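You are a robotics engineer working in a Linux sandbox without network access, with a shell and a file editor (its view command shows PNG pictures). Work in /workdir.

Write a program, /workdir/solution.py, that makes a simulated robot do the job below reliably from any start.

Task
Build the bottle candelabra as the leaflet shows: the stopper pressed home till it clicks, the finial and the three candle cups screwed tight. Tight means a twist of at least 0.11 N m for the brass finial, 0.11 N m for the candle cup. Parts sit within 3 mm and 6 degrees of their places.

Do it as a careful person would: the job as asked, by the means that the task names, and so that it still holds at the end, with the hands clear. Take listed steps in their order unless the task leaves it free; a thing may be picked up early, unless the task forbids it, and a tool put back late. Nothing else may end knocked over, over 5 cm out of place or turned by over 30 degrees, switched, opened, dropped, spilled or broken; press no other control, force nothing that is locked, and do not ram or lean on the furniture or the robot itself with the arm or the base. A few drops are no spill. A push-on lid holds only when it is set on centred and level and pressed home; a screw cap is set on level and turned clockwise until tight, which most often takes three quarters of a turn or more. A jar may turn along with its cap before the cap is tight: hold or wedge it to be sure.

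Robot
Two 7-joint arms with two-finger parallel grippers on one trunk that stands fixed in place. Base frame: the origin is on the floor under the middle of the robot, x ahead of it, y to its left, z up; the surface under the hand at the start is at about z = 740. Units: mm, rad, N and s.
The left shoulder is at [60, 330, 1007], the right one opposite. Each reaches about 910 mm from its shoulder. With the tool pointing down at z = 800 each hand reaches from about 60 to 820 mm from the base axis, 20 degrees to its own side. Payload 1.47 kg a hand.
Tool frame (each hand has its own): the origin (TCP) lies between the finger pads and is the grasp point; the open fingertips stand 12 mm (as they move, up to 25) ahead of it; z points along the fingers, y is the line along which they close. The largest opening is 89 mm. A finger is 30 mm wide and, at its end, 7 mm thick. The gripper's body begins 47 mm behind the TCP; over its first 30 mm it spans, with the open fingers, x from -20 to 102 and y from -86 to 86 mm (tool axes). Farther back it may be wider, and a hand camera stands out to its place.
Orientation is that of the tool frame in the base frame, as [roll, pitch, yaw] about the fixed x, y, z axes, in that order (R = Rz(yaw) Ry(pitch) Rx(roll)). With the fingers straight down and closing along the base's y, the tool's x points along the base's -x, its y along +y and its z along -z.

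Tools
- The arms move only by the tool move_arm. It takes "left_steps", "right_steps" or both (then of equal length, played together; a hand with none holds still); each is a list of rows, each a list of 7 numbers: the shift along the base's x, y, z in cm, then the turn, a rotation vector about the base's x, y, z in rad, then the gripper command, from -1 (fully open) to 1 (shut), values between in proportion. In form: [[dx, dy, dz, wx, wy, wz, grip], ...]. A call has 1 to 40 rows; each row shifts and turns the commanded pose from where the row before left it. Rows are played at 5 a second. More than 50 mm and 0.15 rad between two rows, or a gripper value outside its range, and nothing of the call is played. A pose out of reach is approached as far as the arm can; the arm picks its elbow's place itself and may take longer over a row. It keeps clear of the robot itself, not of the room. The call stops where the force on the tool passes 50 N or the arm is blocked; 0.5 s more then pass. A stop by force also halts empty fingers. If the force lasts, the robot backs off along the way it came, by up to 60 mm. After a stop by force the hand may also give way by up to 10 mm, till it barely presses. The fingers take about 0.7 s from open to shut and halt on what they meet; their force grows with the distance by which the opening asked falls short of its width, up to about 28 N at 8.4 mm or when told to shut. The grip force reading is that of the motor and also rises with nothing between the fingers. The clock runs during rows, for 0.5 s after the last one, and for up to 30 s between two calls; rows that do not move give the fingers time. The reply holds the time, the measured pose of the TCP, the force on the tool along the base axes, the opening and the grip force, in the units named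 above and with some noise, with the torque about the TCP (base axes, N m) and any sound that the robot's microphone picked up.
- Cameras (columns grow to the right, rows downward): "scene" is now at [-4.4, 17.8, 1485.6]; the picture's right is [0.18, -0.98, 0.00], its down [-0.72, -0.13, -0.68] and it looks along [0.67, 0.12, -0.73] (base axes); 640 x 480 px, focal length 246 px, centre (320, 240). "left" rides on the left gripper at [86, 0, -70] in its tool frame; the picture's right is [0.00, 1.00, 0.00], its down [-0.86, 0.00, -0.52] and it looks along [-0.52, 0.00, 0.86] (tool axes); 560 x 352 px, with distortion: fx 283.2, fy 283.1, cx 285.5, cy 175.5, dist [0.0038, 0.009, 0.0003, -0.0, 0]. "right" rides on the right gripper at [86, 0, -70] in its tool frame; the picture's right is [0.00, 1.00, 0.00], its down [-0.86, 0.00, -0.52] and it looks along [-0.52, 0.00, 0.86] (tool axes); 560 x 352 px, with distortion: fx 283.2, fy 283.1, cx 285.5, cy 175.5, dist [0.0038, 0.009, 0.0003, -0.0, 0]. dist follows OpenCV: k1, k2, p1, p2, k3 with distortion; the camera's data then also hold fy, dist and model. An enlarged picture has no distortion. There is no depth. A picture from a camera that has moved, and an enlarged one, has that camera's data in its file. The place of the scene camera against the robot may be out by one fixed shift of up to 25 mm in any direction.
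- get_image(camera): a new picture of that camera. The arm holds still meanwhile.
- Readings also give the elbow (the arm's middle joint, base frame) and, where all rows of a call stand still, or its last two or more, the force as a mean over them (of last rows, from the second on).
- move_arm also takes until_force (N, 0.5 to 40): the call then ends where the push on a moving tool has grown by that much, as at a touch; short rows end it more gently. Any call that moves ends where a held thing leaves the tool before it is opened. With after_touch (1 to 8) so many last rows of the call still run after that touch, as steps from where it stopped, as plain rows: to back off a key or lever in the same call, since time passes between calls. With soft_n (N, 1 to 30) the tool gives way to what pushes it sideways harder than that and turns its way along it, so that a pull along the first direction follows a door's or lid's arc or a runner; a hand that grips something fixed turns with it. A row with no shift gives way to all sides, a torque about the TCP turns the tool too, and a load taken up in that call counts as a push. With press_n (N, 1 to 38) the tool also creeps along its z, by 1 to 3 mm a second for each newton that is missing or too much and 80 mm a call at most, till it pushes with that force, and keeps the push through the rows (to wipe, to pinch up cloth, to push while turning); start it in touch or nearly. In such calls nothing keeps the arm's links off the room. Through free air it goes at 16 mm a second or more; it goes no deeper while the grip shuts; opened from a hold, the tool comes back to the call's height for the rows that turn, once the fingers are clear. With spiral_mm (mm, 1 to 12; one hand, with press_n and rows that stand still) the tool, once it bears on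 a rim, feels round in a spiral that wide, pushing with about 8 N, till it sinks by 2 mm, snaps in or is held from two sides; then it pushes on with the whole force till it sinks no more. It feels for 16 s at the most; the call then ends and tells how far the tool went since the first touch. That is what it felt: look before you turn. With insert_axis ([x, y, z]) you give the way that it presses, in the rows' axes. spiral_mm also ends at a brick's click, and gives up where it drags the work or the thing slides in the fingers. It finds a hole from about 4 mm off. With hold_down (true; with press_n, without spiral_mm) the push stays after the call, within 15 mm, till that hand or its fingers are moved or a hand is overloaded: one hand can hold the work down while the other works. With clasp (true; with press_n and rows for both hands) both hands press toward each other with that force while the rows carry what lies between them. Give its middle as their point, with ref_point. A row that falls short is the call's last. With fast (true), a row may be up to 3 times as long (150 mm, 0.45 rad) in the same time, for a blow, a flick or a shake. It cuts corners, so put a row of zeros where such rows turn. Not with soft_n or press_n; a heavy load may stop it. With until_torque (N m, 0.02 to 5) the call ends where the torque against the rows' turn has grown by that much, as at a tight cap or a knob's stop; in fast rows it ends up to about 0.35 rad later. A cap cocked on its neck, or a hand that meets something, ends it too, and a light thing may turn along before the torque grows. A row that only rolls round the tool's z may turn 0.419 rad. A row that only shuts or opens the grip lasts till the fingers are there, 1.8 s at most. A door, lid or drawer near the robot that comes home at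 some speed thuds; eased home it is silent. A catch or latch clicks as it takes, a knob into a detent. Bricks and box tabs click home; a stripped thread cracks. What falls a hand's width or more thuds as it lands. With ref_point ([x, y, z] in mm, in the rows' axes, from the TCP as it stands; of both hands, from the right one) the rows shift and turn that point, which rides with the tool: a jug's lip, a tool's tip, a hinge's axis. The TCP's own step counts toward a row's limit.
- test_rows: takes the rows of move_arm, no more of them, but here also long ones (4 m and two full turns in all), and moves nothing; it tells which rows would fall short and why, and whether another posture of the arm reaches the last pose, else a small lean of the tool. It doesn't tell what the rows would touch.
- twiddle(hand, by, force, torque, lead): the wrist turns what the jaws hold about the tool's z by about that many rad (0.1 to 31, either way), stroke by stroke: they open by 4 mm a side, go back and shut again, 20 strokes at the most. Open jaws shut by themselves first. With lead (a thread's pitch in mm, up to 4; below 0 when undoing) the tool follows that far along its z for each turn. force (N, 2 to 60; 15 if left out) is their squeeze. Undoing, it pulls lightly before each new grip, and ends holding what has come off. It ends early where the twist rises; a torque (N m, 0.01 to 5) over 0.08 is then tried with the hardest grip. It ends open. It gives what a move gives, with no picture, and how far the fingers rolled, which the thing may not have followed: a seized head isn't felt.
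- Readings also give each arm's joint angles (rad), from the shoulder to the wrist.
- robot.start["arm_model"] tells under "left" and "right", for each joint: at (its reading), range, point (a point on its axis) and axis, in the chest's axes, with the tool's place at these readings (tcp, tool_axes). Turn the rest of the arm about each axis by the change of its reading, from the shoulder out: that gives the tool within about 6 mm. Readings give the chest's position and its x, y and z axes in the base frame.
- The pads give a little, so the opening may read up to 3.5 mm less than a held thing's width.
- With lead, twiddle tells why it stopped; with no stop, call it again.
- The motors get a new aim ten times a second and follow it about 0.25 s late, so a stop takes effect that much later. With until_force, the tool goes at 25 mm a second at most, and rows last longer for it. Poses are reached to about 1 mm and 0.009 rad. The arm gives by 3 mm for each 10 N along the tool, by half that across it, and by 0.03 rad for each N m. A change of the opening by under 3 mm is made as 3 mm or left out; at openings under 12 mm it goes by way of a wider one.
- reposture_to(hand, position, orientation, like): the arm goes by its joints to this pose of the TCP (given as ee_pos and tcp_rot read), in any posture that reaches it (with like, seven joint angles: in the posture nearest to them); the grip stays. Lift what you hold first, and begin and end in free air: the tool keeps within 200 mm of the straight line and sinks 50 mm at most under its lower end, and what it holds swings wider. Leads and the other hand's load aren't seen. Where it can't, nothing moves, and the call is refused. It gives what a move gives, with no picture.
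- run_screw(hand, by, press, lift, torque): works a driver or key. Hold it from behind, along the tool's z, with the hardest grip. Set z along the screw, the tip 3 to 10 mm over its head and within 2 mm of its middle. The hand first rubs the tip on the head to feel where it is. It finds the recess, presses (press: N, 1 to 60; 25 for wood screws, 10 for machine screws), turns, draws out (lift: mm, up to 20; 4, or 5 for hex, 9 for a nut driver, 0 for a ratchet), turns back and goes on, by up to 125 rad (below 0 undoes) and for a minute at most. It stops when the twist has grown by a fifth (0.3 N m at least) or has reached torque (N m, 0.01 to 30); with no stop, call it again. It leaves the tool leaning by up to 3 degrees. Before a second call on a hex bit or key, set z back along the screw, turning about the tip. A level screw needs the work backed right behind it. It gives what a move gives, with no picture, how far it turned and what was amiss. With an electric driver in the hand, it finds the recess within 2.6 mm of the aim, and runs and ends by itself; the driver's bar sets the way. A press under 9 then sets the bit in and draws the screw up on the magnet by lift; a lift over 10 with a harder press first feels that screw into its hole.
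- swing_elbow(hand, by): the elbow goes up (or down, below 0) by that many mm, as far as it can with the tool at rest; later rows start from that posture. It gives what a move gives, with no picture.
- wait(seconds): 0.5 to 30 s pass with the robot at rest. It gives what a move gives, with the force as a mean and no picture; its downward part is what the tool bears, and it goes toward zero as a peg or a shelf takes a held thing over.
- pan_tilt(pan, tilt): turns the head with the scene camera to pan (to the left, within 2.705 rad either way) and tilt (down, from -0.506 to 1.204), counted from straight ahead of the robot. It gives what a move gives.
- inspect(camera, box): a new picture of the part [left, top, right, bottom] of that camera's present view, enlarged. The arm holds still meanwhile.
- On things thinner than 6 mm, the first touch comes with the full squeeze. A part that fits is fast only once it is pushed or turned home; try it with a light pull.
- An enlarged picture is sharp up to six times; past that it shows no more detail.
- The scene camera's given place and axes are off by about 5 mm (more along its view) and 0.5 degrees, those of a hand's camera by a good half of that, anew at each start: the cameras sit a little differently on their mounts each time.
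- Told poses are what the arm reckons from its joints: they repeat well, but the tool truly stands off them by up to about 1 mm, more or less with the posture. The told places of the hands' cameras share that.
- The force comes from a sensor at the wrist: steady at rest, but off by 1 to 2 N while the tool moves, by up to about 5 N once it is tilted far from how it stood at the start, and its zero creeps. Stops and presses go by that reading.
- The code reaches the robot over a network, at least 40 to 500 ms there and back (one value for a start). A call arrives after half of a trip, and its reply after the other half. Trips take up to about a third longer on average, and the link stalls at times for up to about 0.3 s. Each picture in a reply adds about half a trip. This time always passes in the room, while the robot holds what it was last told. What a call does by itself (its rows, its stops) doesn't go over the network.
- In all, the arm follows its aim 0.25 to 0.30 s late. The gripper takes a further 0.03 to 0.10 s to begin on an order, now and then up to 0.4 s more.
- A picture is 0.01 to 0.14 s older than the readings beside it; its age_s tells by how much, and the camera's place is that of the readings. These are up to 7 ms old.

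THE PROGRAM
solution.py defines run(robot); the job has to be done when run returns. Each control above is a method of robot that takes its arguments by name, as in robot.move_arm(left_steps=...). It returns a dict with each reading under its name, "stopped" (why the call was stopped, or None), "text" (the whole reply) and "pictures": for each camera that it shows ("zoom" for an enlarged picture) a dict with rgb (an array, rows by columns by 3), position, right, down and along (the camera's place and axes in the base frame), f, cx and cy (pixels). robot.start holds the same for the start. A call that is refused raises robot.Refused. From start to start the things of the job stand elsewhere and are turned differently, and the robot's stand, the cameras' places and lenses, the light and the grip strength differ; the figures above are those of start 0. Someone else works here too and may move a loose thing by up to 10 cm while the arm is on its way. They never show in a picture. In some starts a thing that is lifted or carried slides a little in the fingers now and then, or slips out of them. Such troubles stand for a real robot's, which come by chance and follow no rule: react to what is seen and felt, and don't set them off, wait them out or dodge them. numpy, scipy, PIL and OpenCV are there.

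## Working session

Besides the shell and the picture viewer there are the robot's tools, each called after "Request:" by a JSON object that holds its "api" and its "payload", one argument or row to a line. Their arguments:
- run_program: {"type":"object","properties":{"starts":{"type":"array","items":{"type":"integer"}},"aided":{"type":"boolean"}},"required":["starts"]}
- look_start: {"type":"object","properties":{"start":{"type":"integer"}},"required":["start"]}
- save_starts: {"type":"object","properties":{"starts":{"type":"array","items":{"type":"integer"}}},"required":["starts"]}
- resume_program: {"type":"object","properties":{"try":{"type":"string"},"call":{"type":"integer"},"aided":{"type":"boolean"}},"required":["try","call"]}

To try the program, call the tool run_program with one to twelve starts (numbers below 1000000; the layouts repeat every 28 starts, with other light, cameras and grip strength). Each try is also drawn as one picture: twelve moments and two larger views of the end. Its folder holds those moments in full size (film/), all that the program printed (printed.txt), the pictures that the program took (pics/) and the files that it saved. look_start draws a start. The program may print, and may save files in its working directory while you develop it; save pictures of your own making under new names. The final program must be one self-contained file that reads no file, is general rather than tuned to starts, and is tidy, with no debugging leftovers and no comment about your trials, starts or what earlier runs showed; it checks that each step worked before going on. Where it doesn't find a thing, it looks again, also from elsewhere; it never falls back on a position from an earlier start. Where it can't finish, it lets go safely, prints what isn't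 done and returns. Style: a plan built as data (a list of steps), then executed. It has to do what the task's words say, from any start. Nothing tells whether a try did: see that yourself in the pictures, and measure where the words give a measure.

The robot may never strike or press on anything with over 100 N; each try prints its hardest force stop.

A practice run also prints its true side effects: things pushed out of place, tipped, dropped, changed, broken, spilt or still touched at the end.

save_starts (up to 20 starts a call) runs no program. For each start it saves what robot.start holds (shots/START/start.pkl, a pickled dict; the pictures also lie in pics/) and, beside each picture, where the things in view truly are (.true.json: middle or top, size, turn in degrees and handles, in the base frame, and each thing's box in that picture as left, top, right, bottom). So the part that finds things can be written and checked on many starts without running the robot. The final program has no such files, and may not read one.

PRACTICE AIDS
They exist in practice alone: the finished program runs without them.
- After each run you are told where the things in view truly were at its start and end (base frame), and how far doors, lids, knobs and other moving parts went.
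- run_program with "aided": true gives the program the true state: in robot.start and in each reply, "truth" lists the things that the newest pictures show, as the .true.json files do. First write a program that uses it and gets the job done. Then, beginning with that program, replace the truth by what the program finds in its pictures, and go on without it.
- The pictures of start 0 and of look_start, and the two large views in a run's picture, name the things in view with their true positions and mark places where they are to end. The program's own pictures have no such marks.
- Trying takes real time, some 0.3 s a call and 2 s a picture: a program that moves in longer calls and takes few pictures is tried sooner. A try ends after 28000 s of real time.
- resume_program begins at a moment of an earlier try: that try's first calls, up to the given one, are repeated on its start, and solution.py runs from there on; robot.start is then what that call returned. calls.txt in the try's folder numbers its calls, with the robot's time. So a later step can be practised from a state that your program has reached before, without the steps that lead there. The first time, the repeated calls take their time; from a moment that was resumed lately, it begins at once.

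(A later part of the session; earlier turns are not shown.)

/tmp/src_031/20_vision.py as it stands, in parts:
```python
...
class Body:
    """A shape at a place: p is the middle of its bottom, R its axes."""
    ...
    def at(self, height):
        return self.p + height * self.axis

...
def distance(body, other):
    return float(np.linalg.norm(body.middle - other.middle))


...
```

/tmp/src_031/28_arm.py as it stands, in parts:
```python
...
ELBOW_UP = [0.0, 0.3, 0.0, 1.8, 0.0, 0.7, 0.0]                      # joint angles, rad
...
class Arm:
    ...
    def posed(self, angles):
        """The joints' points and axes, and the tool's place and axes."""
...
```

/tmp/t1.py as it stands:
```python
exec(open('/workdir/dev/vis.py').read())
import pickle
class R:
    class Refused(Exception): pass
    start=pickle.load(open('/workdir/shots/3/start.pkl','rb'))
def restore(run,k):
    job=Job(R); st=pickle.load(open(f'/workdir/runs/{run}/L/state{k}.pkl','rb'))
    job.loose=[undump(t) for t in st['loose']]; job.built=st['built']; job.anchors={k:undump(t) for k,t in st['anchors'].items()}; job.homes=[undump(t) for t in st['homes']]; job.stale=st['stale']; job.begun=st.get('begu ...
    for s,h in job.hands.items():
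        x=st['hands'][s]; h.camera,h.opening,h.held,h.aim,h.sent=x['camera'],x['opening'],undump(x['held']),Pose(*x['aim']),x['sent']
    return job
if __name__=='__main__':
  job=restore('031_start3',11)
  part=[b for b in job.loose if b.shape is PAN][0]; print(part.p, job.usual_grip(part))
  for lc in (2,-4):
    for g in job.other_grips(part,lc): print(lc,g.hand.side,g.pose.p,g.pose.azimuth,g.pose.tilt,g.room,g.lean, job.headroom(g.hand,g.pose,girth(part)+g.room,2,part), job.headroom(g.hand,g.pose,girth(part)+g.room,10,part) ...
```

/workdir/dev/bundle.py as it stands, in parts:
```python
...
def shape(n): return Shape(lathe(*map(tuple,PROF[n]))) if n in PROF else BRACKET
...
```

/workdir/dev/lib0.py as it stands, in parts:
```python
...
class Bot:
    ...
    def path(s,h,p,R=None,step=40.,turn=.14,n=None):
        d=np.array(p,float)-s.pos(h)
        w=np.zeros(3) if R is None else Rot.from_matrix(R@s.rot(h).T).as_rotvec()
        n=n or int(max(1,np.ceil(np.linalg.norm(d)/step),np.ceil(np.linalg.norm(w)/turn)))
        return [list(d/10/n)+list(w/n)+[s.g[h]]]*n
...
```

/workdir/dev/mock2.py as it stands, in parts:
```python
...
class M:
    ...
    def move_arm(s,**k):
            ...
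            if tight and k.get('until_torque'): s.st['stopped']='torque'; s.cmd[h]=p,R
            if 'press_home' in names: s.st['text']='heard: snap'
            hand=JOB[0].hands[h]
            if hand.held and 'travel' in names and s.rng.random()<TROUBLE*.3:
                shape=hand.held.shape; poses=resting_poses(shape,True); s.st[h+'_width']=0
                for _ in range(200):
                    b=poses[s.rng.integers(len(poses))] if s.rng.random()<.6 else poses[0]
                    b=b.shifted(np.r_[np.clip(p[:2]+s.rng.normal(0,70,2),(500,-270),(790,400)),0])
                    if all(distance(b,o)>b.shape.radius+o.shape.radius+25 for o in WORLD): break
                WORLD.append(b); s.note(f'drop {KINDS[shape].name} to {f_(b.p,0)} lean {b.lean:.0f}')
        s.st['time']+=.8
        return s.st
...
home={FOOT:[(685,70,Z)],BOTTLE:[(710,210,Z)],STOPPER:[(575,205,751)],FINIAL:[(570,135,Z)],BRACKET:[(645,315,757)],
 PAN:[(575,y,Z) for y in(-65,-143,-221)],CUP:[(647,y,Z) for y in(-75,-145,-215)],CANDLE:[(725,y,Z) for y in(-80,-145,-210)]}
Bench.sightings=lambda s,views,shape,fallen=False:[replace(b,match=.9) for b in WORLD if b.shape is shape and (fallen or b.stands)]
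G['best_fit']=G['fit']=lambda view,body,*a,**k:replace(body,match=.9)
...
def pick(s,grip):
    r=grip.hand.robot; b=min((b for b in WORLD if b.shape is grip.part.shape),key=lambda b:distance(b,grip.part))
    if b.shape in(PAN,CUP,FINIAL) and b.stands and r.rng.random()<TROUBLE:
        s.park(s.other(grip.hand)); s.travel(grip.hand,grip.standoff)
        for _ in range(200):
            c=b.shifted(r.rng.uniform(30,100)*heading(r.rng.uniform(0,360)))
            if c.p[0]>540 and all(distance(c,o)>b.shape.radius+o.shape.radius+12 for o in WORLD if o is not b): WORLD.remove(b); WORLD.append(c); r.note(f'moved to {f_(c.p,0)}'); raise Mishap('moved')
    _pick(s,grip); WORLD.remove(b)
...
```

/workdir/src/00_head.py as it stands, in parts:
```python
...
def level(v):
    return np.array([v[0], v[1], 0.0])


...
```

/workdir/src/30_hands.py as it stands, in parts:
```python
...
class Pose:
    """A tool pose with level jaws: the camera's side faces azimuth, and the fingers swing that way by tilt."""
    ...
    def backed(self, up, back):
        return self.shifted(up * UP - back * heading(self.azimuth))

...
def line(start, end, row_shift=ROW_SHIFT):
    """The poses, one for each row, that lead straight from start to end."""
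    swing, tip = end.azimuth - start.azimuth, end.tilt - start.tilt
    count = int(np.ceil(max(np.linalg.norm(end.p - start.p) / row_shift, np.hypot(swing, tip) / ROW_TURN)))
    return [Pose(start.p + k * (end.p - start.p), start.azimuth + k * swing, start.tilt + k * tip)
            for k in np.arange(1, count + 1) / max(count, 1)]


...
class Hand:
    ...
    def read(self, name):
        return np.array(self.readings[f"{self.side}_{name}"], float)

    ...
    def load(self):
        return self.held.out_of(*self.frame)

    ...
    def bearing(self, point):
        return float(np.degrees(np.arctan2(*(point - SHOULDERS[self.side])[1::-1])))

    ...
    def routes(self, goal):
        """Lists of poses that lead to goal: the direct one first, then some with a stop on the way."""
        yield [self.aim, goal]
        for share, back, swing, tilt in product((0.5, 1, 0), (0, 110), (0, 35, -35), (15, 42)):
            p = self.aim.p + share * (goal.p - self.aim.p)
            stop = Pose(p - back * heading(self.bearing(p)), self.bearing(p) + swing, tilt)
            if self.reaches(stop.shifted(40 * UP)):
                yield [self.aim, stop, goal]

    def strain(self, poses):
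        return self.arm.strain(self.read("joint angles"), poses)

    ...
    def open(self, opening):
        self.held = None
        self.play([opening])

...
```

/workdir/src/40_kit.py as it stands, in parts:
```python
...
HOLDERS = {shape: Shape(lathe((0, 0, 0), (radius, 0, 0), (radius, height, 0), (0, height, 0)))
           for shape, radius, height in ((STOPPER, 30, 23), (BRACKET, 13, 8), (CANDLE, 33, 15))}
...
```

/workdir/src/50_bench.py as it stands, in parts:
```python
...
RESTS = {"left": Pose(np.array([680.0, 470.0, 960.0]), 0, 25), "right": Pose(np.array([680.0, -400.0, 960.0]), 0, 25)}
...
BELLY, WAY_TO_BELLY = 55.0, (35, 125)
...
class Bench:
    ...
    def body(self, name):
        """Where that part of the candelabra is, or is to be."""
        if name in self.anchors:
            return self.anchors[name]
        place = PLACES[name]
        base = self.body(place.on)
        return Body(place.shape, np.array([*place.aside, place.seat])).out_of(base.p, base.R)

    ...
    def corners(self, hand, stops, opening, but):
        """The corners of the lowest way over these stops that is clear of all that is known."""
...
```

```bash
cd /workdir && sed -i 's/(0, 35, -35), (15, 42))/(0, 35, -35), (15, 42, 70))/' src/30_hands.py && python3 /tmp/t12.py | grep -v "^    " | cut -c1-260 | head -12; python3 - <<'E'
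s=open('/workdir/dev/mock2.py').read()
s=s.replace("for o in WORLD): break","for o in WORLD+HOLD): break").replace("for o in WORLD if o is not b): WORLD.remove","for o in WORLD+HOLD if o is not b): WORLD.remove")
s=s.replace("Bench.sightings=","HOLD=[Body(HOLDERS[sh],np.array([*p[:2],Z])) for sh in HOLDERS for p in home[sh]]\nBench.sightings=",1)
s=s.replace("distance(b,o)>b.shape.radius+o.shape.radius+25","np.linalg.norm(level(b.middle-o.middle))>max(b.shape.radius,b.shape.height/2*b.lies)+o.shape.radius+3").replace("distance(c,o)>b.shape.radius+o.shape.radius+12","np.linalg.norm(level(c.p-o.p))>b.shape.radius+o.shape.radius+5")
open('/workdir/dev/mock2.py','w').write(s)
E
(T=0 python3 dev/mock2.py 0; T=.3 timeout 500 python3 dev/mock2.py 8 9 10 11 12 13) 2>&1 | cut -c1-250 > /tmp/o1 & (T=.3 timeout 560 python3 dev/mock2.py 2 3 4 5 6 7 14) 2>&1 | cut -c1-250 >/tmp/o2; wait; cat /tmp/o1 /tmp/o2
```

```text
0 1.43 [(680, 470, 960, 0, 25), (600, 204, 978, 0, 58), (596, 193, 978, 0, 60), (589, 170, 977, 0, 62), (586, 159, 969, 0, 64), (559, 71, 849, 0, 75)]
1 1.31 [(680, 470, 960, 0, 25), (620, 270, 974, -6, 15), (600, 204, 979, -4, 35), (596, 193, 979, -4, 38), (586, 159, 975, -3, 48), (559, 71, 849, 0, 75)]
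2 1.34 [(680, 470, 960, 0, 25), (620, 270, 973, -6, 42), (596, 193, 978, -4, 55), (593, 182, 978, -3, 57), (589, 170, 971, -3, 58), (559, 71, 849, 0, 75)]
3 27.74 
4 1.3 
5 1.29 
6 1.27 
7 1.24 
8 2.18 
9 2.14 
10 2.72 
11 2.71 
0 The candelabra is built. time 1080 calls 376 {'elbow': -482.0, 'repost': 12.0, 'q1': 1.9, 'low': 1019.13, 'swing': 13.0}
    #133 set_on/line_up/steady DETOUR BAD l 680 470 960 0/25 > 560 70 849 0/75 n=55 1.88>1.02
    #215 set_on/line_up/steady DETOUR BAD l 680 470 960 0/25 > 560 70 849 0/75 n=55 1.88>1.02
    #281 set_on/line_up/steady DETOUR BAD l 680 470 960 0/25 > 560 70 849 0/75 n=55 1.88>1.02
8 The candelabra is built. time 1318 calls 449 {'elbow': -408.81, 'repost': 42.0, 'q1': 1.9, 'low': 1019.11, 'swing': 15.0}
    #159 set_on/line_up/steady DETOUR BAD l 680 470 960 0/25 > 560 70 849 0/75 n=55 1.97>1.01
    #241 set_on/line_up/steady DETOUR BAD l 680 470 960 0/25 > 560 70 849 0/75 n=55 1.97>1.01
    #354 set_on/line_up/steady DETOUR BAD l 680 470 960 0/25 > 560 70 849 0/75 n=55 1.97>1.01
9 Not done: start the finial on its thread; screw the finial t time 513 calls 155 {'elbow': -457.12, 'repost': 56.0, 'q1': 1.42, 'low': 1154.05}
    Trying to start the finial on its thread: the finial cannot be got at.
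    Trying to start the finial on its thread: the finial cannot be got at.
    Trying to start the finial on its thread: the finial cannot be got at.
    Trying to start the finial on its thread: the finial cannot be got at.
    Trying to start the finial on its thread: the finial cannot be got at.
    Trying to start the finial on its thread: the finial cannot be got at.
    Trying to start the finial on its thread: the finial cannot be got at.
10 The candelabra is built. time 1245 calls 428 {'elbow': -409.13, 'repost': 36.0, 'q1': 1.9, 'low': 1019.27, 'swing': 13.0}
    #147 set_on/line_up/steady DETOUR BAD l 680 470 960 0/25 > 560 70 849 0/75 n=55 1.93>1.01
    #229 set_on/line_up/steady DETOUR BAD l 680 470 960 0/25 > 560 70 849 0/75 n=55 1.93>1.01
    #333 set_on/line_up/steady DETOUR BAD l 680 470 960 0/25 > 560 70 849 0/75 n=55 1.93>1.01
11 The candelabra is built. time 1660 calls 554 {'elbow': -409.24, 'repost': 80.0, 'q1': 1.9, 'low': 1019.12, 'swing': 23.0}
    #311 set_on/line_up/steady DETOUR BAD l 680 470 960 0/25 > 560 70 849 0/75 n=55 1.95>1.01
    #393 set_on/line_up/steady DETOUR BAD l 680 470 960 0/25 > 560 70 849 0/75 n=55 1.95>1.01
    #459 set_on/line_up/steady DETOUR BAD l 680 470 960 0/25 > 560 70 849 0/75 n=55 1.95>1.01
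12 The candelabra is built. time 1222 calls 421 {'elbow': -462.8, 'repost': 30.0, 'q1': 1.9, 'low': 1019.18, 'swing': 15.0}
    #166 set_on/line_up/steady DETOUR BAD l 680 470 960 0/25 > 560 70 849 0/75 n=55 1.99>1.00
    #260 set_on/line_up/steady DETOUR BAD l 680 470 960 0/25 > 560 70 849 0/75 n=55 1.99>1.00
    #326 set_on/line_up/steady DETOUR BAD l 680 470 960 0/25 > 560 70 849 0/75 n=55 1.99>1.00
13 The candelabra is built. time 1252 calls 430 {'elbow': -415.66, 'repost': 30.0, 'q1': 1.9, 'low': 1019.33, 'swing': 18.0}
    #186 set_on/line_up/steady DETOUR BAD l 680 470 960 0/25 > 560 70 849 0/75 n=55 1.91>1.01
    #269 set_on/line_up/steady DETOUR BAD l 680 470 960 0/25 > 560 70 849 0/75 n=55 1.91>1.01
    #335 set_on/line_up/steady DETOUR BAD l 680 470 960 0/25 > 560 70 849 0/75 n=55 1.91>1.01
2 The candelabra is built. time 1326 calls 452 {'elbow': -439.27, 'repost': 42.0, 'q1': 1.9, 'low': 1019.21, 'swing': 18.0}
    #78 set_on/take/pick_up DETOUR BAD l 670 272 781 -26/42 > 675 270 827 -73/0 n=55 1.00>1.00
    #183 set_on/line_up/steady DETOUR BAD l 680 470 960 0/25 > 560 70 849 0/75 n=55 1.99>1.01
    #291 set_on/line_up/steady DETOUR BAD l 680 470 960 0/25 > 560 70 849 0/75 n=55 1.99>1.01
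    #357 set_on/line_up/steady DETOUR BAD l 680 470 960 0/25 > 560 70 849 0/75 n=55 1.99>1.01
3 The candelabra is built. time 1597 calls 540 {'elbow': -459.01, 'repost': 62.0, 'q1': 1.89, 'low': 1019.05, 'swing': 21.0}
    #240 set_on/line_up/steady DETOUR BAD l 680 470 960 0/25 > 560 70 849 0/75 n=55 1.98>1.01
    #341 set_on/line_up/steady DETOUR BAD l 680 470 960 0/25 > 560 70 849 0/75 n=55 1.98>1.01
    #426 set_on/line_up/steady DETOUR BAD l 680 470 960 0/25 > 560 70 849 0/75 n=55 1.98>1.01
4 The candelabra is built. time 1280 calls 437 {'elbow': -448.79, 'repost': 31.0, 'q1': 1.89, 'low': 1019.19, 'swing': 16.0}
    #174 set_on/line_up/steady DETOUR BAD l 680 470 960 0/25 > 560 70 849 0/75 n=55 2.00>1.01
    #256 set_on/line_up/steady DETOUR BAD l 680 470 960 0/25 > 560 70 849 0/75 n=55 2.00>1.01
    #322 set_on/line_up/steady DETOUR BAD l 680 470 960 0/25 > 560 70 849 0/75 n=55 2.00>1.01
5 The candelabra is built. time 1486 calls 506 {'elbow': -448.81, 'repost': 56.0, 'q1': 1.9, 'low': 1019.34, 'swing': 17.0}
    #82 set_on/take/pick_up DETOUR BAD l 670 272 781 -26/42 > 675 270 827 -13/0 n=55 1.01>1.01
    #250 set_on/line_up/steady DETOUR BAD l 680 470 960 0/25 > 560 70 849 -0/75 n=55 1.94>1.01
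    #332 set_on/line_up/steady DETOUR BAD l 680 470 960 0/25 > 560 70 849 -0/75 n=55 1.94>1.01
    #411 set_on/line_up/steady DETOUR BAD l 680 470 960 0/25 > 560 70 849 -0/75 n=55 1.94>1.01
6 The candelabra is built. time 1299 calls 440 {'elbow': -414.89, 'repost': 42.0, 'q1': 1.9, 'low': 1019.14, 'swing': 13.0}
    #184 set_on/line_up/steady DETOUR BAD l 680 470 960 0/25 > 560 70 849 0/75 n=55 1.88>1.01
    #266 set_on/line_up/steady DETOUR BAD l 680 470 960 0/25 > 560 70 849 0/75 n=55 1.88>1.01
    #345 set_on/line_up/steady DETOUR BAD l 680 470 960 0/25 > 560 70 849 0/75 n=55 1.88>1.01
7 The candelabra is built. time 1479 calls 498 {'elbow': -481.1, 'repost': 54.0, 'q1': 1.9, 'low': 1019.41, 'swing': 18.0}
    #64 set_on/take DETOUR BAD l 670 272 781 -26/42 > 675 270 827 -13/0 n=55 1.01>1.01
    #220 set_on/line_up/steady DETOUR BAD l 680 470 960 0/25 > 560 70 849 0/75 n=55 2.00>1.01
    #321 set_on/line_up/steady DETOUR BAD l 680 470 960 0/25 > 560 70 849 0/75 n=55 2.00>1.01
    #403 set_on/line_up/steady DETOUR BAD l 680 470 960 0/25 > 560 70 849 0/75 n=55 2.00>1.01
14 Not done: set pan 3 on its stud; start cup 1 on its thread;  time 747 calls 223 {'elbow': -435.67, 'repost': 58.0, 'q1': 1.46, 'low': 1019.24, 'swing': 5.0}
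    Trying to set pan 3 on its stud: the pan cannot be got at.
    Trying to set pan 3 on its stud: the pan cannot be got at.
    Trying to set pan 3 on its stud: the pan cannot be got at.
    Trying to set pan 3 on its stud: the pan cannot be got at.
    Trying to set pan 3 on its stud: the pan cannot be got at.
    Trying to set pan 3 on its stud: the pan cannot be got at.
    Trying to set pan 3 on its stud: the pan cannot be got at.
    Trying to set pan 3 on its stud: the pan cannot be got at.
```

```bash
cd /workdir && cat > /tmp/t13.py <<'E'
import sys; sys.path.insert(0,'/tmp')
from t1 import *
R.start=pickle.load(open('/workdir/shots/2/start.pkl','rb'))
job=restore('029_start2',12); h=job.hands['left']; h.opening=89; h.held=None; job.steadier=None; h.readings['left_width']=89
def follow(angles,poses,show=False):
    for pose in poses:
        for _ in range(4):
            points, axes, p, Rr = h.arm.posed(angles)
            J = np.c_[np.cross(axes, p - points) / 1000, axes].T
            e = np.r_[(pose.p - p) / 1000, Rotation.from_matrix(pose.R @ Rr.T).as_rotvec()]
            angles = angles + J.T @ np.linalg.solve(J @ J.T + 4e-4 * np.eye(6), e)
        if show: print('   ',pose.p.round(),round(pose.azimuth),round(pose.tilt),angles.round(2),round(200*np.linalg.norm(e),2),points[3].round())
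    return angles
goal=Pose(job.body("bottle").at(BELLY),0,75).backed(*WAY_TO_BELLY)
for az in (0,13):
  h.aim=replace(RESTS['left'],azimuth=az); q=follow(np.array(ELBOW_UP),[h.aim]*10); h.readings['left_joint angles']=q; print(q)
  for n,stops in enumerate(h.routes(goal)):
    c=job.corners(h,stops,89,None); rise=line(h.aim,c[0],25); rest=[pose for a, b in zip(c, c[1:]) for pose in line(a, b) + [b]] + line(c[-1], goal, 25)
    s=h.strain(rise+rest)
    if s<1.1 or n==0 or len(stops)>2 and stops[1].tilt==70 and abs(stops[1].azimuth-h.bearing(stops[1].p))<1:
        x=stops[1]; print(az,n,round(s,2),x.p.round(),round(x.azimuth),x.tilt,follow(q,rise+rest).round(2))
        if n==0 and az or x.p[1]>469 and x.tilt==70 and x.p[0]>679: follow(q,rise+rest,True)
E
python3 /tmp/t13.py | cut -c1-200
```

```text
[-0.23  0.29 -0.01  1.84  0.19  0.59 -0.38]
0 0 1.62 [559.  71. 849.] 0 75 [ 0.65  0.36  0.05  2.35 -2.31  1.01  2.81]
0 3 15.96 [620. 270. 904.] -6 70 [ 0.33  0.39  0.37  2.37  3.94  1.09 -3.55]
0 7 1.07 [620. 270. 904.] -41 15 [ 0.08  1.11  0.84  2.14  0.58 -1.65 -0.65]
0 12 2.16 [510. 282. 904.] -6 70 [-0.01  0.47  0.72  2.38  3.89  1.2  -3.64]
0 21 2.2 [559.  71. 849.] -27 70 [ 0.49  0.37  0.21  2.36  3.96  1.05 -3.51]
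0 30 2.17 [462. 121. 849.] -27 70 [ 0.03  0.45  0.68  2.38  3.9   1.18 -3.63]
0 38 1.0 [680. 470. 960.] 13 42 [ 1.67  1.11 -0.87  2.37  0.78 -0.74  0.62]
0 39 1.15 [680. 470. 960.] 13 70 [ 0.03  1.17  0.91  2.13  0.53 -1.69 -0.73]
    [680. 470. 961.] 2 32 [-0.25  0.25  0.02  1.97  0.28  0.37 -0.42] 0.0 [ 179.  359. 1278.]
    [680. 470. 962.] 4 40 [-0.29  0.23  0.1   2.08  0.42  0.16 -0.53] 0.0 [ 174.  359. 1281.]
    [680. 470. 963.] 6 48 [-0.51  0.25  0.38  2.13  0.69 -0.07 -0.77] 0.03 [ 174.  371. 1279.]
    [680. 470. 964.] 8 55 [-0.99  0.42  0.99  2.17  0.8  -0.39 -1.  ] 0.09 [ 176.  429. 1263.]
    [680. 470. 965.] 11 62 [-1.11  0.61  1.15  2.23  0.6  -0.67 -0.95] 0.01 [ 186.  476. 1234.]
    [680. 470. 966.] 13 70 [-1.1   0.76  1.16  2.25  0.43 -0.9  -0.9 ] 0.0 [ 201.  502. 1205.]
    [680. 470. 966.] 13 70 [-1.1   0.76  1.16  2.25  0.43 -0.9  -0.9 ] 0.0 [ 201.  502. 1205.]
    [669. 432. 969.] 12 70 [-1.07  0.74  1.2   2.31  0.46 -0.97 -0.89] 0.0 [ 205.  492. 1210.]
    [657. 394. 972.] 10 71 [-1.02  0.72  1.22  2.36  0.49 -1.04 -0.87] 0.0 [ 211.  481. 1215.]
    [646. 356. 976.] 9 71 [-0.95  0.71  1.25  2.39  0.54 -1.11 -0.86] 0.0 [ 219.  468. 1218.]
    [634. 318. 979.] 8 72 [-0.87  0.71  1.26  2.41  0.58 -1.17 -0.85] 0.0 [ 228.  453. 1219.]
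    [623. 280. 982.] 7 72 [-0.78  0.71  1.27  2.42  0.63 -1.24 -0.85] 0.0 [ 239.  437. 1220.]
    [611. 242. 985.] 5 73 [-0.68  0.72  1.28  2.41  0.68 -1.3  -0.85] 0.0 [ 250.  419. 1218.]
    [600. 204. 989.] 4 73 [-0.57  0.73  1.27  2.39  0.73 -1.36 -0.85] 0.0 [ 261.  399. 1216.]
    [600. 204. 989.] 4 73 [-0.57  0.73  1.27  2.39  0.73 -1.36 -0.85] 0.0 [ 261.  399. 1216.]
    [593. 182. 989.] 4 74 [-0.5   0.74  1.26  2.37  0.75 -1.4  -0.85] 0.0 [ 268.  386. 1212.]
    [593. 182. 989.] 4 74 [-0.5   0.74  1.26  2.37  0.75 -1.4  -0.85] 0.0 [ 268.  386. 1212.]
    [589. 170. 981.] 3 74 [-0.44  0.77  1.23  2.36  0.74 -1.43 -0.84] 0.0 [ 276.  378. 1206.]
    [589. 170. 981.] 3 74 [-0.44  0.77  1.23  2.36  0.74 -1.43 -0.84] 0.0 [ 276.  378. 1206.]
    [583. 151. 955.] 3 74 [-0.33  0.85  1.15  2.34  0.69 -1.5  -0.81] 0.0 [ 297.  361. 1185.]
    [577. 131. 928.] 2 74 [-0.23  0.93  1.08  2.3   0.64 -1.57 -0.78] 0.0 [ 313.  343. 1163.]
    [571. 111. 902.] 1 74 [-0.14  1.01  1.01  2.26  0.6  -1.62 -0.76] 0.0 [ 327.  322. 1139.]
    [565.  91. 875.] 1 75 [-0.05  1.09  0.96  2.2   0.56 -1.66 -0.74] 0.0 [ 336.  302. 1115.]
    [559.  71. 849.] 0 75 [ 0.03  1.17  0.91  2.13  0.53 -1.69 -0.73] 0.0 [ 341.  280. 1091.]
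    [559.  71. 849.] 0 75 [ 0.03  1.17  0.91  2.13  0.53 -1.69 -0.73] 0.0 [ 341.  280. 1091.]
    [559.  71. 849.] 0 75 [ 0.03  1.17  0.91  2.13  0.53 -1.69 -0.73] 0.0 [ 341.  280. 1091.]
0 48 2.62 [573. 446. 960.] 13 70 [ 0.    0.46  0.7   2.38  3.89  1.19 -3.64]
[-0.13  0.29 -0.09  1.86  0.04  0.56 -0.02]
13 0 1.29 [559.  71. 849.] 0 75 [ 0.62  0.36  0.09  2.36 -2.32  1.02  2.8 ]
    [669. 432. 963.] 12 30 [-0.07  0.2  -0.09  2.02 -0.01  0.41  0.06] 0.0 [ 168.  343. 1284.]
    [657. 394. 967.] 11 35 [ 0.    0.12 -0.11  2.16 -0.12  0.26  0.19] 0.0 [ 148.  336. 1292.]
    [646. 356. 970.] 9 39 [ 0.09  0.07 -0.16  2.26 -0.37  0.14  0.44] 0.0 [ 132.  332. 1296.]
    [634. 318. 974.] 8 44 [ 0.18  0.03 -0.23  2.3  -0.86  0.07  0.92] 0.01 [ 121.  331. 1298.]
    [623. 280. 977.] 7 49 [ 0.25  0.01 -0.25  2.27 -1.42  0.08  1.49] 0.0 [ 115.  330. 1300.]
    [611. 242. 981.] 6 54 [ 0.3  -0.02 -0.21  2.27 -1.78  0.16  1.89] 0.0 [ 107.  327. 1301.]
    [600. 204. 984.] 4 58 [ 0.36 -0.05 -0.14  2.29 -1.96  0.27  2.13] 0.0 [  98.  323. 1302.]
    [600. 204. 984.] 4 58 [ 0.36 -0.05 -0.14  2.29 -1.96  0.27  2.13] 0.0 [  98.  323. 1302.]
    [596. 193. 984.] 4 60 [ 0.38 -0.05 -0.12  2.3  -2.    0.31  2.18] 0.0 [  97.  322. 1302.]
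    [596. 193. 984.] 4 60 [ 0.38 -0.05 -0.12  2.3  -2.    0.31  2.18] 0.0 [  97.  322. 1302.]
    [589. 170. 984.] 3 62 [ 0.42 -0.05 -0.09  2.32 -2.06  0.39  2.27] 0.0 [  95.  319. 1302.]
    [589. 170. 984.] 3 62 [ 0.42 -0.05 -0.09  2.32 -2.06  0.39  2.27] 0.0 [  95.  319. 1302.]
    [586. 159. 970.] 3 64 [ 0.44 -0.02 -0.07  2.34 -2.13  0.45  2.37] 0.0 [ 102.  314. 1301.]
    [586. 159. 970.] 3 64 [ 0.44 -0.02 -0.07  2.34 -2.13  0.45  2.37] 0.0 [ 102.  314. 1301.]
    [579. 137. 939.] 2 67 [ 0.48  0.05 -0.02  2.36 -2.22  0.58  2.53] 0.0 [ 119.  300. 1297.]
    [573. 115. 909.] 1 69 [ 0.53  0.14  0.02  2.38 -2.28  0.73  2.64] 0.0 [ 139.  283. 1290.]
    [566.  93. 879.] 1 72 [ 0.57  0.24  0.05  2.38 -2.31  0.88  2.73] 0.0 [ 161.  262. 1279.]
    [559.  71. 849.] 0 75 [ 0.62  0.36  0.09  2.36 -2.32  1.02  2.8 ] 0.0 [ 182.  238. 1262.]
    [559.  71. 849.] 0 75 [ 0.62  0.36  0.09  2.36 -2.32  1.02  2.8 ] 0.0 [ 182.  238. 1262.]
    [559.  71. 849.] 0 75 [ 0.62  0.36  0.09  2.36 -2.32  1.02  2.8 ] 0.0 [ 182.  238. 1262.]
13 3 0.97 [620. 270. 904.] -6 70 [ 0.45  0.87  0.41  2.19  0.76 -1.44 -0.31]
13 7 1.07 [620. 270. 904.] -41 15 [ 0.08  1.11  0.83  2.14  0.58 -1.65 -0.65]
13 11 0.9 [510. 282. 904.] -6 42 [ 0.75  0.81  0.08  2.23  0.84 -1.28 -0.12]
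13 12 1.25 [510. 282. 904.] -6 70 [ 0.21  1.    0.68  2.16  0.66 -1.57 -0.51]
13 21 0.99 [559.  71. 849.] -27 70 [ 0.35  0.91  0.52  2.18  0.73 -1.49 -0.38]
13 30 2.47 [462. 121. 849.] -27 70 [ 0.24  0.4   0.47  2.37  3.93  1.12 -3.57]
13 38 1.04 [680. 470. 960.] 13 42 [ 1.73  1.17 -0.94  2.39  0.72 -0.69  0.73]
13 39 0.96 [680. 470. 960.] 13 70 [ 0.48  0.86  0.38  2.2   0.77 -1.42 -0.29]
    [680. 470. 961.] 13 32 [-0.13  0.24 -0.09  1.99  0.05  0.34 -0.03] 0.0 [ 180.  351. 1279.]
    [680. 470. 962.] 13 40 [-0.14  0.23 -0.08  2.1   0.07  0.12 -0.05] 0.0 [ 175.  350. 1281.]
    [680. 470. 963.] 13 48 [-0.19  0.23 -0.02  2.19  0.1  -0.11 -0.08] 0.0 [ 176.  353. 1280.]
    [680. 470. 964.] 13 55 [-0.28  0.27  0.08  2.25  0.09 -0.34 -0.09] 0.0 [ 183.  361. 1276.]
    [680. 470. 965.] 13 62 [-0.32  0.32  0.12  2.29  0.06 -0.56 -0.08] 0.0 [ 197.  369. 1268.]
    [680. 470. 966.] 13 70 [-0.33  0.4   0.13  2.3   0.04 -0.79 -0.07] 0.0 [ 216.  376. 1256.]
    [680. 470. 966.] 13 70 [-0.33  0.4   0.13  2.3   0.04 -0.79 -0.07] 0.0 [ 216.  376. 1256.]
    [669. 432. 969.] 12 70 [-0.26  0.36  0.14  2.37  0.12 -0.82 -0.11] 0.0 [ 209.  361. 1263.]
    [657. 394. 972.] 10 71 [-0.18  0.33  0.17  2.43  0.22 -0.86 -0.14] 0.0 [ 202.  347. 1268.]
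    [646. 356. 976.] 9 71 [-0.11  0.3   0.2   2.47  0.32 -0.89 -0.18] 0.0 [ 196.  334. 1272.]
    [634. 318. 979.] 8 72 [-0.03  0.28  0.23  2.49  0.42 -0.93 -0.22] 0.0 [ 190.  322. 1275.]
    [623. 280. 982.] 7 72 [ 0.05  0.27  0.27  2.5   0.53 -0.96 -0.26] 0.0 [ 186.  310. 1276.]
    [611. 242. 985.] 5 73 [ 0.12  0.27  0.31  2.5   0.64 -0.99 -0.31] 0.0 [ 184.  298. 1276.]
    [600. 204. 989.] 4 73 [ 0.2   0.28  0.35  2.47  0.74 -1.02 -0.35] 0.0 [ 183.  287. 1275.]
    [600. 204. 989.] 4 73 [ 0.2   0.28  0.35  2.47  0.74 -1.02 -0.35] 0.0 [ 183.  287. 1275.]
    [593. 182. 989.] 4 74 [ 0.24  0.3   0.37  2.45  0.79 -1.05 -0.38] 0.0 [ 185.  279. 1273.]
    [593. 182. 989.] 4 74 [ 0.24  0.3   0.37  2.45  0.79 -1.05 -0.38] 0.0 [ 185.  279. 1273.]
    [589. 170. 981.] 3 74 [ 0.26  0.33  0.38  2.44  0.8  -1.08 -0.38] 0.0 [ 192.  274. 1268.]
    [589. 170. 981.] 3 74 [ 0.26  0.33  0.38  2.44  0.8  -1.08 -0.38] 0.0 [ 192.  274. 1268.]
    [583. 151. 955.] 3 74 [ 0.3   0.44  0.39  2.42  0.79 -1.17 -0.35] 0.0 [ 215.  261. 1252.]
    [577. 131. 928.] 2 74 [ 0.34  0.55  0.39  2.38  0.79 -1.25 -0.33] 0.0 [ 236.  246. 1232.]
    [571. 111. 902.] 1 74 [ 0.39  0.65  0.39  2.33  0.78 -1.32 -0.31] 0.0 [ 253.  230. 1210.]
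    [565.  91. 875.] 1 75 [ 0.43  0.76  0.38  2.27  0.78 -1.37 -0.3 ] 0.0 [ 267.  213. 1186.]
    [559.  71. 849.] 0 75 [ 0.48  0.86  0.38  2.2   0.77 -1.42 -0.29] 0.0 [ 277.  195. 1161.]
    [559.  71. 849.] 0 75 [ 0.48  0.86  0.38  2.2   0.77 -1.42 -0.29] 0.0 [ 277.  195. 1161.]
    [559.  71. 849.] 0 75 [ 0.48  0.86  0.38  2.2   0.77 -1.42 -0.29] 0.0 [ 277.  195. 1161.]
13 48 0.96 [573. 446. 960.] 13 70 [ 0.49  0.86  0.37  2.2   0.78 -1.41 -0.29]
```

```bash
cd /workdir && wc -l src/* && cat src/00_head.py src/28_arm.py src/30_hands.py
```

```text
   40 src/00_head.py
   90 src/10_shapes.py
   35 src/11_parts.py
  223 src/20_vision.py
   59 src/22_search.py
   40 src/28_arm.py
  273 src/30_hands.py
   64 src/40_kit.py
  293 src/50_bench.py
  260 src/55_handling.py
  211 src/60_job.py
   45 src/70_plan.py
 1633 total
"""Builds the bottle candelabra of the leaflet.

Every part is a turned body of known profile. It is found by laying that
profile's edges over a picture, first in a coarse search and then in a
least-squares fit. PLAN, at the end of the file, lists the steps.
Units are mm, degrees, N and N m unless a name says otherwise.
"""
from dataclasses import dataclass, field, replace
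from functools import cache
from itertools import islice, product

import cv2
import numpy as np
from scipy.ndimage import maximum_filter1d
from scipy.spatial.distance import cdist
from scipy.spatial.transform import Rotation

UP = np.array([0.0, 0.0, 1.0])


def heading(azimuth):
    return np.stack([np.cos(np.radians(azimuth)), np.sin(np.radians(azimuth)), 0.0 * azimuth], -1)


def unit(v):
    return v / np.maximum(np.linalg.norm(v, axis=-1, keepdims=True), 1e-9)


def turn(axis, degrees):
    return Rotation.from_rotvec(np.radians(degrees) * unit(np.asarray(axis, float))).as_matrix()


def level(v):
    return np.array([v[0], v[1], 0.0])


def wrap(degrees, period=360.0):
    return (degrees + period / 2) % period - period / 2



# ---------------------------------------------------------------- the arms

ELBOW_UP = [0.0, 0.3, 0.0, 1.8, 0.0, 0.7, 0.0]                      # joint angles, rad
EASY_RANGES = np.array([[-2.1, 2.1], [-1.0, 1.6], [-1.4, 1.4], [0.65, 3.0], [-1.8, 1.8], [-1.5, 2.8], [-3.0, 3.0]])
ELBOW_OUT = 150.0


class Arm:
    """A model of an arm's joints. It follows a way as the robot does, with the least motion of the joints."""

    def __init__(self, model, chest):
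        self.zero, self.axes, self.points = np.array(model["at"]), unit(np.array(model["axis"])), chest + model["point"]
        self.tool = chest + model["tcp"], np.transpose(model["tool_axes"])
        self.shoulder = self.points[0]

    def posed(self, angles):
        """The joints' points and axes, and the tool's place and axes."""
        R, shift, joints = np.eye(3), np.zeros(3), []
        spins = Rotation.from_rotvec(self.axes * (angles - self.zero)[:, None]).as_matrix()
        for point, axis, spin in zip(self.points, self.axes, spins):
            joints.append((shift + R @ point, R @ axis))
            R = R @ spin
            shift = joints[-1][0] - R @ point
        return *np.swapaxes(joints, 0, 1), shift + R @ self.tool[0], R @ self.tool[1]

    def strain(self, angles, poses):
        """Over 1 if on that way a joint leaves its easy range, the elbow swings far out or the tool falls short."""
        worst = 0.0
        for pose in poses:
            for _ in range(4):
                points, axes, p, R = self.posed(angles)
                jacobian = np.c_[np.cross(axes, p - points) / 1000, axes].T
                error = np.r_[(pose.p - p) / 1000, Rotation.from_matrix(pose.R @ R.T).as_rotvec()]
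                angles = angles + jacobian.T @ np.linalg.solve(jacobian @ jacobian.T + 4e-4 * np.eye(6), error)
            bent = np.abs(2 * angles - EASY_RANGES.sum(1)) / np.ptp(EASY_RANGES, axis=1)
            out = (abs(points[3, 1]) - abs(self.shoulder[1])) / ELBOW_OUT
            worst = max(worst, *bent, out, 200 * np.linalg.norm(error))
        return worst



# ---------------------------------------------------------------- the hands

SHOULDERS = {"left": np.array([60.0, 330.0, 1007.0]), "right": np.array([60.0, -330.0, 1007.0])}
AZIMUTH_RANGES = {"left": (-180, 120), "right": (-120, 180)}
WRIST_BACK, WRIST_REACH = 247.0, 712.0
SOME_ROLL, MOST_ROLL = 0.5, 1.3                     # of the upper arm, rad
WIDE_OPEN, SHUT, FINGER_WIDTH = 89.0, 0.0, 30.0
ROW_SHIFT, ROW_TURN, CALL_ROWS = 40.0, 7.8, 40
CAMERA_PLACE = np.array([86.0, 0.0, -70.0])
CAMERA_AXES = unit(np.array([[0, 1, 0], [-0.856, 0, -0.517], [-0.517, 0, 0.856]]))
PICTURE_SIZE = np.array([560.0, 352.0])
FOCAL_LENGTH = 283.0
FINGERTIP_BOX = [90, 130, 480, 352]
HAND_BLOCKS = [((-20, -86, -85), (20, 86, -47)), ((20, -22, -95), (106, 22, -48)),      # knuckles, camera
               ((-42, -52, -200), (42, 52, -77)), ((-45, -90, -290), (90, 90, -200))]    # housing, wrist


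class Mishap(Exception):
    """A step did not go as it should; it may be tried again."""


@dataclass(eq=False)
class Pose:
    """A tool pose with level jaws: the camera's side faces azimuth, and the fingers swing that way by tilt."""
    p: np.ndarray
    azimuth: float
    tilt: float

    @property
    def R(self):
        return turn(UP, self.azimuth) @ turn([0, -1, 0], self.tilt) @ np.diag([1.0, -1.0, -1.0])

    def shifted(self, shift):
        return replace(self, p=self.p + shift)

    def backed(self, up, back):
        return self.shifted(up * UP - back * heading(self.azimuth))

    def no_lower_than(self, height):
        return self.shifted(max(height - self.p[2], 0) * UP)

    def swung_to(self, azimuth, about):
        return Pose(about + turn(UP, azimuth - self.azimuth) @ (self.p - about), azimuth, self.tilt)


def line(start, end, row_shift=ROW_SHIFT):
    """The poses, one for each row, that lead straight from start to end."""
    swing, tip = end.azimuth - start.azimuth, end.tilt - start.tilt
    count = int(np.ceil(max(np.linalg.norm(end.p - start.p) / row_shift, np.hypot(swing, tip) / ROW_TURN)))
    return [Pose(start.p + k * (end.p - start.p), start.azimuth + k * swing, start.tilt + k * tip)
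            for k in np.arange(1, count + 1) / max(count, 1)]


def helix(start, azimuth, about, pitch=0.0):
    """The poses that swing start round the upright through about, as a screw of that pitch would."""
    count = int(np.ceil(abs(azimuth - start.azimuth) / ROW_TURN))
    return [start.swung_to(a, about).shifted(pitch * (a - start.azimuth) / 360 * UP)
            for a in np.linspace(start.azimuth, azimuth, count + 1)[1:]]


def upright_tilt(held):
    """The tilt at which a body, given in the tool frame, stands upright."""
    return float(np.degrees(np.arctan2(held.axis[0], -held.axis[2])))


@cache
def hand_points(opening):
    """Points all over a hand, in the tool frame."""
    fingers = [(block.low, block.high, 8) for block in finger_blocks(np.zeros(3), np.eye(3), opening)]
    points = []
    for low, high, spacing in fingers + [(*block, 22) for block in HAND_BLOCKS]:
        ticks = [np.linspace(a, b, int((b - a) / spacing) + 2) for a, b in zip(low, high)]
        grid = np.stack(np.meshgrid(*ticks), -1).reshape(-1, 3)
        points.append(grid[((grid == low) | (grid == high)).sum(1) >= 2])
    return np.concatenate(points)


class Hand:
    """One arm with its gripper and camera.

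    held is the body that it carries, in the tool frame. In a tight spot, way_out tells how far up and back it has to go.
    """

    def __init__(self, robot, readings, side):
        self.robot, self.readings, self.side = robot, readings, side
        self.arm = Arm(readings["arm_model"][side], np.array(readings["chest position"]))
        self.camera = CAMERA_PLACE, CAMERA_AXES
        self.opening, self.held, self.way_out = WIDE_OPEN, None, None
        self.aim = self.sent = None
        self.sync()

    def read(self, name):
        return np.array(self.readings[f"{self.side}_{name}"], float)

    @property
    def frame(self):
        return self.read("ee_pos"), Rotation.from_euler("xyz", self.read("tcp_rot")).as_matrix()

    @property
    def width(self):
        return float(self.read("width"))

    @property
    def push(self):
        """The upward force on the tool."""
        return float(self.read("ft_force")[2])

    @property
    def roll(self):
        """How far the upper arm is rolled away from having the elbow on top."""
        return abs(self.read("joint angles")[2])

    @property
    def load(self):
        return self.held.out_of(*self.frame)

    @property
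    def heard(self):
        return " ".join(row for row in self.readings["text"].splitlines() if row.startswith("heard"))

    def twist(self, about):
        """The torque against a clockwise turn round the upright through about."""
        return float((self.read("torque") + np.cross(self.frame[0] - about, self.read("ft_force")) / 1000)[2])

    def bearing(self, point):
        return float(np.degrees(np.arctan2(*(point - SHOULDERS[self.side])[1::-1])))

    def reaches(self, pose):
        low, high = AZIMUTH_RANGES[self.side]
        wrist = pose.p - WRIST_BACK * pose.R[:, 2]
        handy = abs(pose.tilt) < 5 or abs(pose.azimuth - self.bearing(pose.p)) <= 100
        return handy and low <= pose.azimuth <= high and np.linalg.norm(wrist - SHOULDERS[self.side]) <= WRIST_REACH

    def routes(self, goal):
        """Lists of poses that lead to goal: the direct one first, then some with a stop on the way."""
        yield [self.aim, goal]
        for share, back, swing, tilt in product((0.5, 1, 0), (0, 110), (0, 35, -35), (15, 42, 70)):
            p = self.aim.p + share * (goal.p - self.aim.p)
            stop = Pose(p - back * heading(self.bearing(p)), self.bearing(p) + swing, tilt)
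            if self.reaches(stop.shifted(40 * UP)):
                yield [self.aim, stop, goal]

    def strain(self, poses):
        return self.arm.strain(self.read("joint angles"), poses)

    def sync(self):
        """Takes the measured pose as the one that further rows start from."""
        p, R = self.sent = self.frame
        middle = np.mean(AZIMUTH_RANGES[self.side])
        azimuth = middle + wrap(np.degrees(np.arctan2(R[0, 1], -R[1, 1])) - middle)
        self.aim = Pose(p, azimuth, np.degrees(np.arctan2(R[2, 0], -R[2, 2])))

    def row_for(self, item):
        """The row to a pose, or to an opening. Rows are played rounded, so each makes up for the last one's rest."""
        shift, twist = np.zeros(3), np.zeros(3)
        if isinstance(item, Pose):
            p, R = self.sent
            shift = np.round((item.p - p) / 10, 2)
            twist = np.round(Rotation.from_matrix(item.R @ R.T).as_rotvec(), 3)
            self.aim, self.sent = item, (p + 10 * shift, Rotation.from_rotvec(twist).as_matrix() @ R)
        else:
            self.opening = item
        return [float(x) for x in (*shift, *twist, 1 - 2 * self.opening / WIDE_OPEN)]

    def call(self, tool, **arguments):
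        try:
            self.readings.update(tool(**arguments))
        except self.robot.Refused as refusal:
            self.sync()
            raise Mishap(f"a call was refused: {refusal}") from refusal

    def reposture(self, pose):
        """Goes to pose with the elbow on top: there it is clear of the room, and no joint is near its end."""
        self.call(self.robot.reposture_to, hand=self.side, position=pose.p.tolist(),
                  orientation=Rotation.from_matrix(pose.R).as_euler("xyz").tolist(), like=ELBOW_UP)
        self.sync()
        if self.roll > MOST_ROLL:
            raise Mishap(f"the {self.side} elbow does not come up")

    def raise_elbow(self):
        """Brings the elbow back on top while the tool stays where it is."""
        if self.roll > SOME_ROLL:
            self.call(self.robot.swing_elbow, hand=self.side, by=200)
            self.sync()

    def play(self, items, **guard):
        """Plays poses and openings in turn; tells whether the guard (until_force, until_torque) ended them."""
        for first in range(0, len(items), CALL_ROWS):
            rows = [self.row_for(item) for item in items[first:first + CALL_ROWS]]
            self.call(self.robot.move_arm, **{f"{self.side}_steps": rows}, **guard)
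            stopped, missed = self.readings["stopped"], np.linalg.norm(self.frame[0] - self.aim.p)
            if stopped or (missed > 4 and np.linalg.norm(self.read("ft_force")) < 6):
                self.sync()
            if self.held and self.width < 3:
                self.held = None
                raise Mishap("the part slipped out of the fingers")
            if stopped and guard:
                return True
            if stopped or missed > 35:
                raise Mishap(f"the {self.side} hand did not get there: {stopped or 'out of reach'}")
        return False

    def move(self, pose, row_shift=ROW_SHIFT, **guard):
        return self.play(line(self.aim, pose, row_shift), **guard)

    def lift(self, height, row_shift=ROW_SHIFT, **guard):
        return self.move(self.aim.shifted(height * UP), row_shift, **guard)

    def settle(self, pose):
        """Moves till the measured pose is the one asked: the joints stick a little."""
        self.move(pose)
        for _ in range(3):
            self.sync()
            if np.linalg.norm(level(pose.p - self.aim.p)) < 0.3 and abs(pose.p[2] - self.aim.p[2]) < 0.7:
                return
            self.move(pose)
        self.sync()

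    def ease(self):
        """Takes back what the tool pushes or pulls with."""
        self.move(replace(self.aim, p=self.frame[0]))

    def descend(self, pose, row_shift, force):
        """Goes down to pose unless something bears against the tool; tells how far short it ended."""
        while self.move(pose, row_shift, until_force=force):
            before = self.aim.p[2]
            if self.move(pose, row_shift / 2, until_force=force) and before - self.aim.p[2] < 1.5:
                break
        return self.frame[0][2] - pose.p[2]

    def open(self, opening):
        self.held = None
        self.play([opening])

    def view(self, box, with_fingers=True):
        self.call(self.robot.inspect, camera=self.side, box=[float(x) for x in box])
        p, R = self.frame
        screens = finger_blocks(p, R, self.width) if with_fingers else ()
        return View(self.readings["pictures"]["zoom"], p + R @ self.camera[0], self.camera[1] @ R.T, screens)

    def look_at(self, body, margin):
        """An enlarged view that holds the body and so much round it."""
        p, R = self.frame
        hoops = body.shape.hoops
        local = ((body.p + hoops[:, :3] @ body.R.T - p) @ R - self.camera[0]) @ self.camera[1].T
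        scale = FOCAL_LENGTH / np.maximum(local[:, 2:], 20)
        pixels, radii = PICTURE_SIZE / 2 + scale * local[:, :2], scale * (hoops[:, 6:] + margin)
        low, high = np.clip([(pixels - radii).min(0), (pixels + radii).max(0)], 0, PICTURE_SIZE)
        half = PICTURE_SIZE / 2 * np.clip(((high - low + 16) / PICTURE_SIZE).max(), 1 / 6, 1)
        centre = np.clip((low + high) / 2, half, PICTURE_SIZE - half)
        return self.view([*(centre - half), *(centre + half)])

    def calibrate(self):
        """Finds how the camera truly sits on the hand, from where it sees the open fingertips."""
        self.open(WIDE_OPEN)
        view = self.view(FINGERTIP_BOX, with_fingers=False)
        tips = best_fit(view, Body(fingertips(self.width), *self.frame), (3, 3, 0.3, 0.3), start=5)
        if tips.match < 0.8:
            raise Mishap(f"the {self.side} camera does not see its fingertips")
        self.camera = (view.eye - tips.p) @ tips.R, view.axes @ tips.R

    def discs(self, pose, opening):
        """Like Body.discs, for the hand and its load at that pose."""
        points = pose.p + hand_points(round(opening)) @ pose.R.T
        discs = np.c_[points[:, :2], np.zeros(len(points)), points[:, 2], points[:, 2]]
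        return np.r_[discs, self.held.out_of(pose.p, pose.R).discs()] if self.held else discs

    def pose_with_load_at(self, point, azimuth):
        """The pose at which the load stands upright with the middle of its bottom at point."""
        pose = Pose(point, azimuth, upright_tilt(self.held))
        return pose.shifted(-pose.R @ self.held.p)
```

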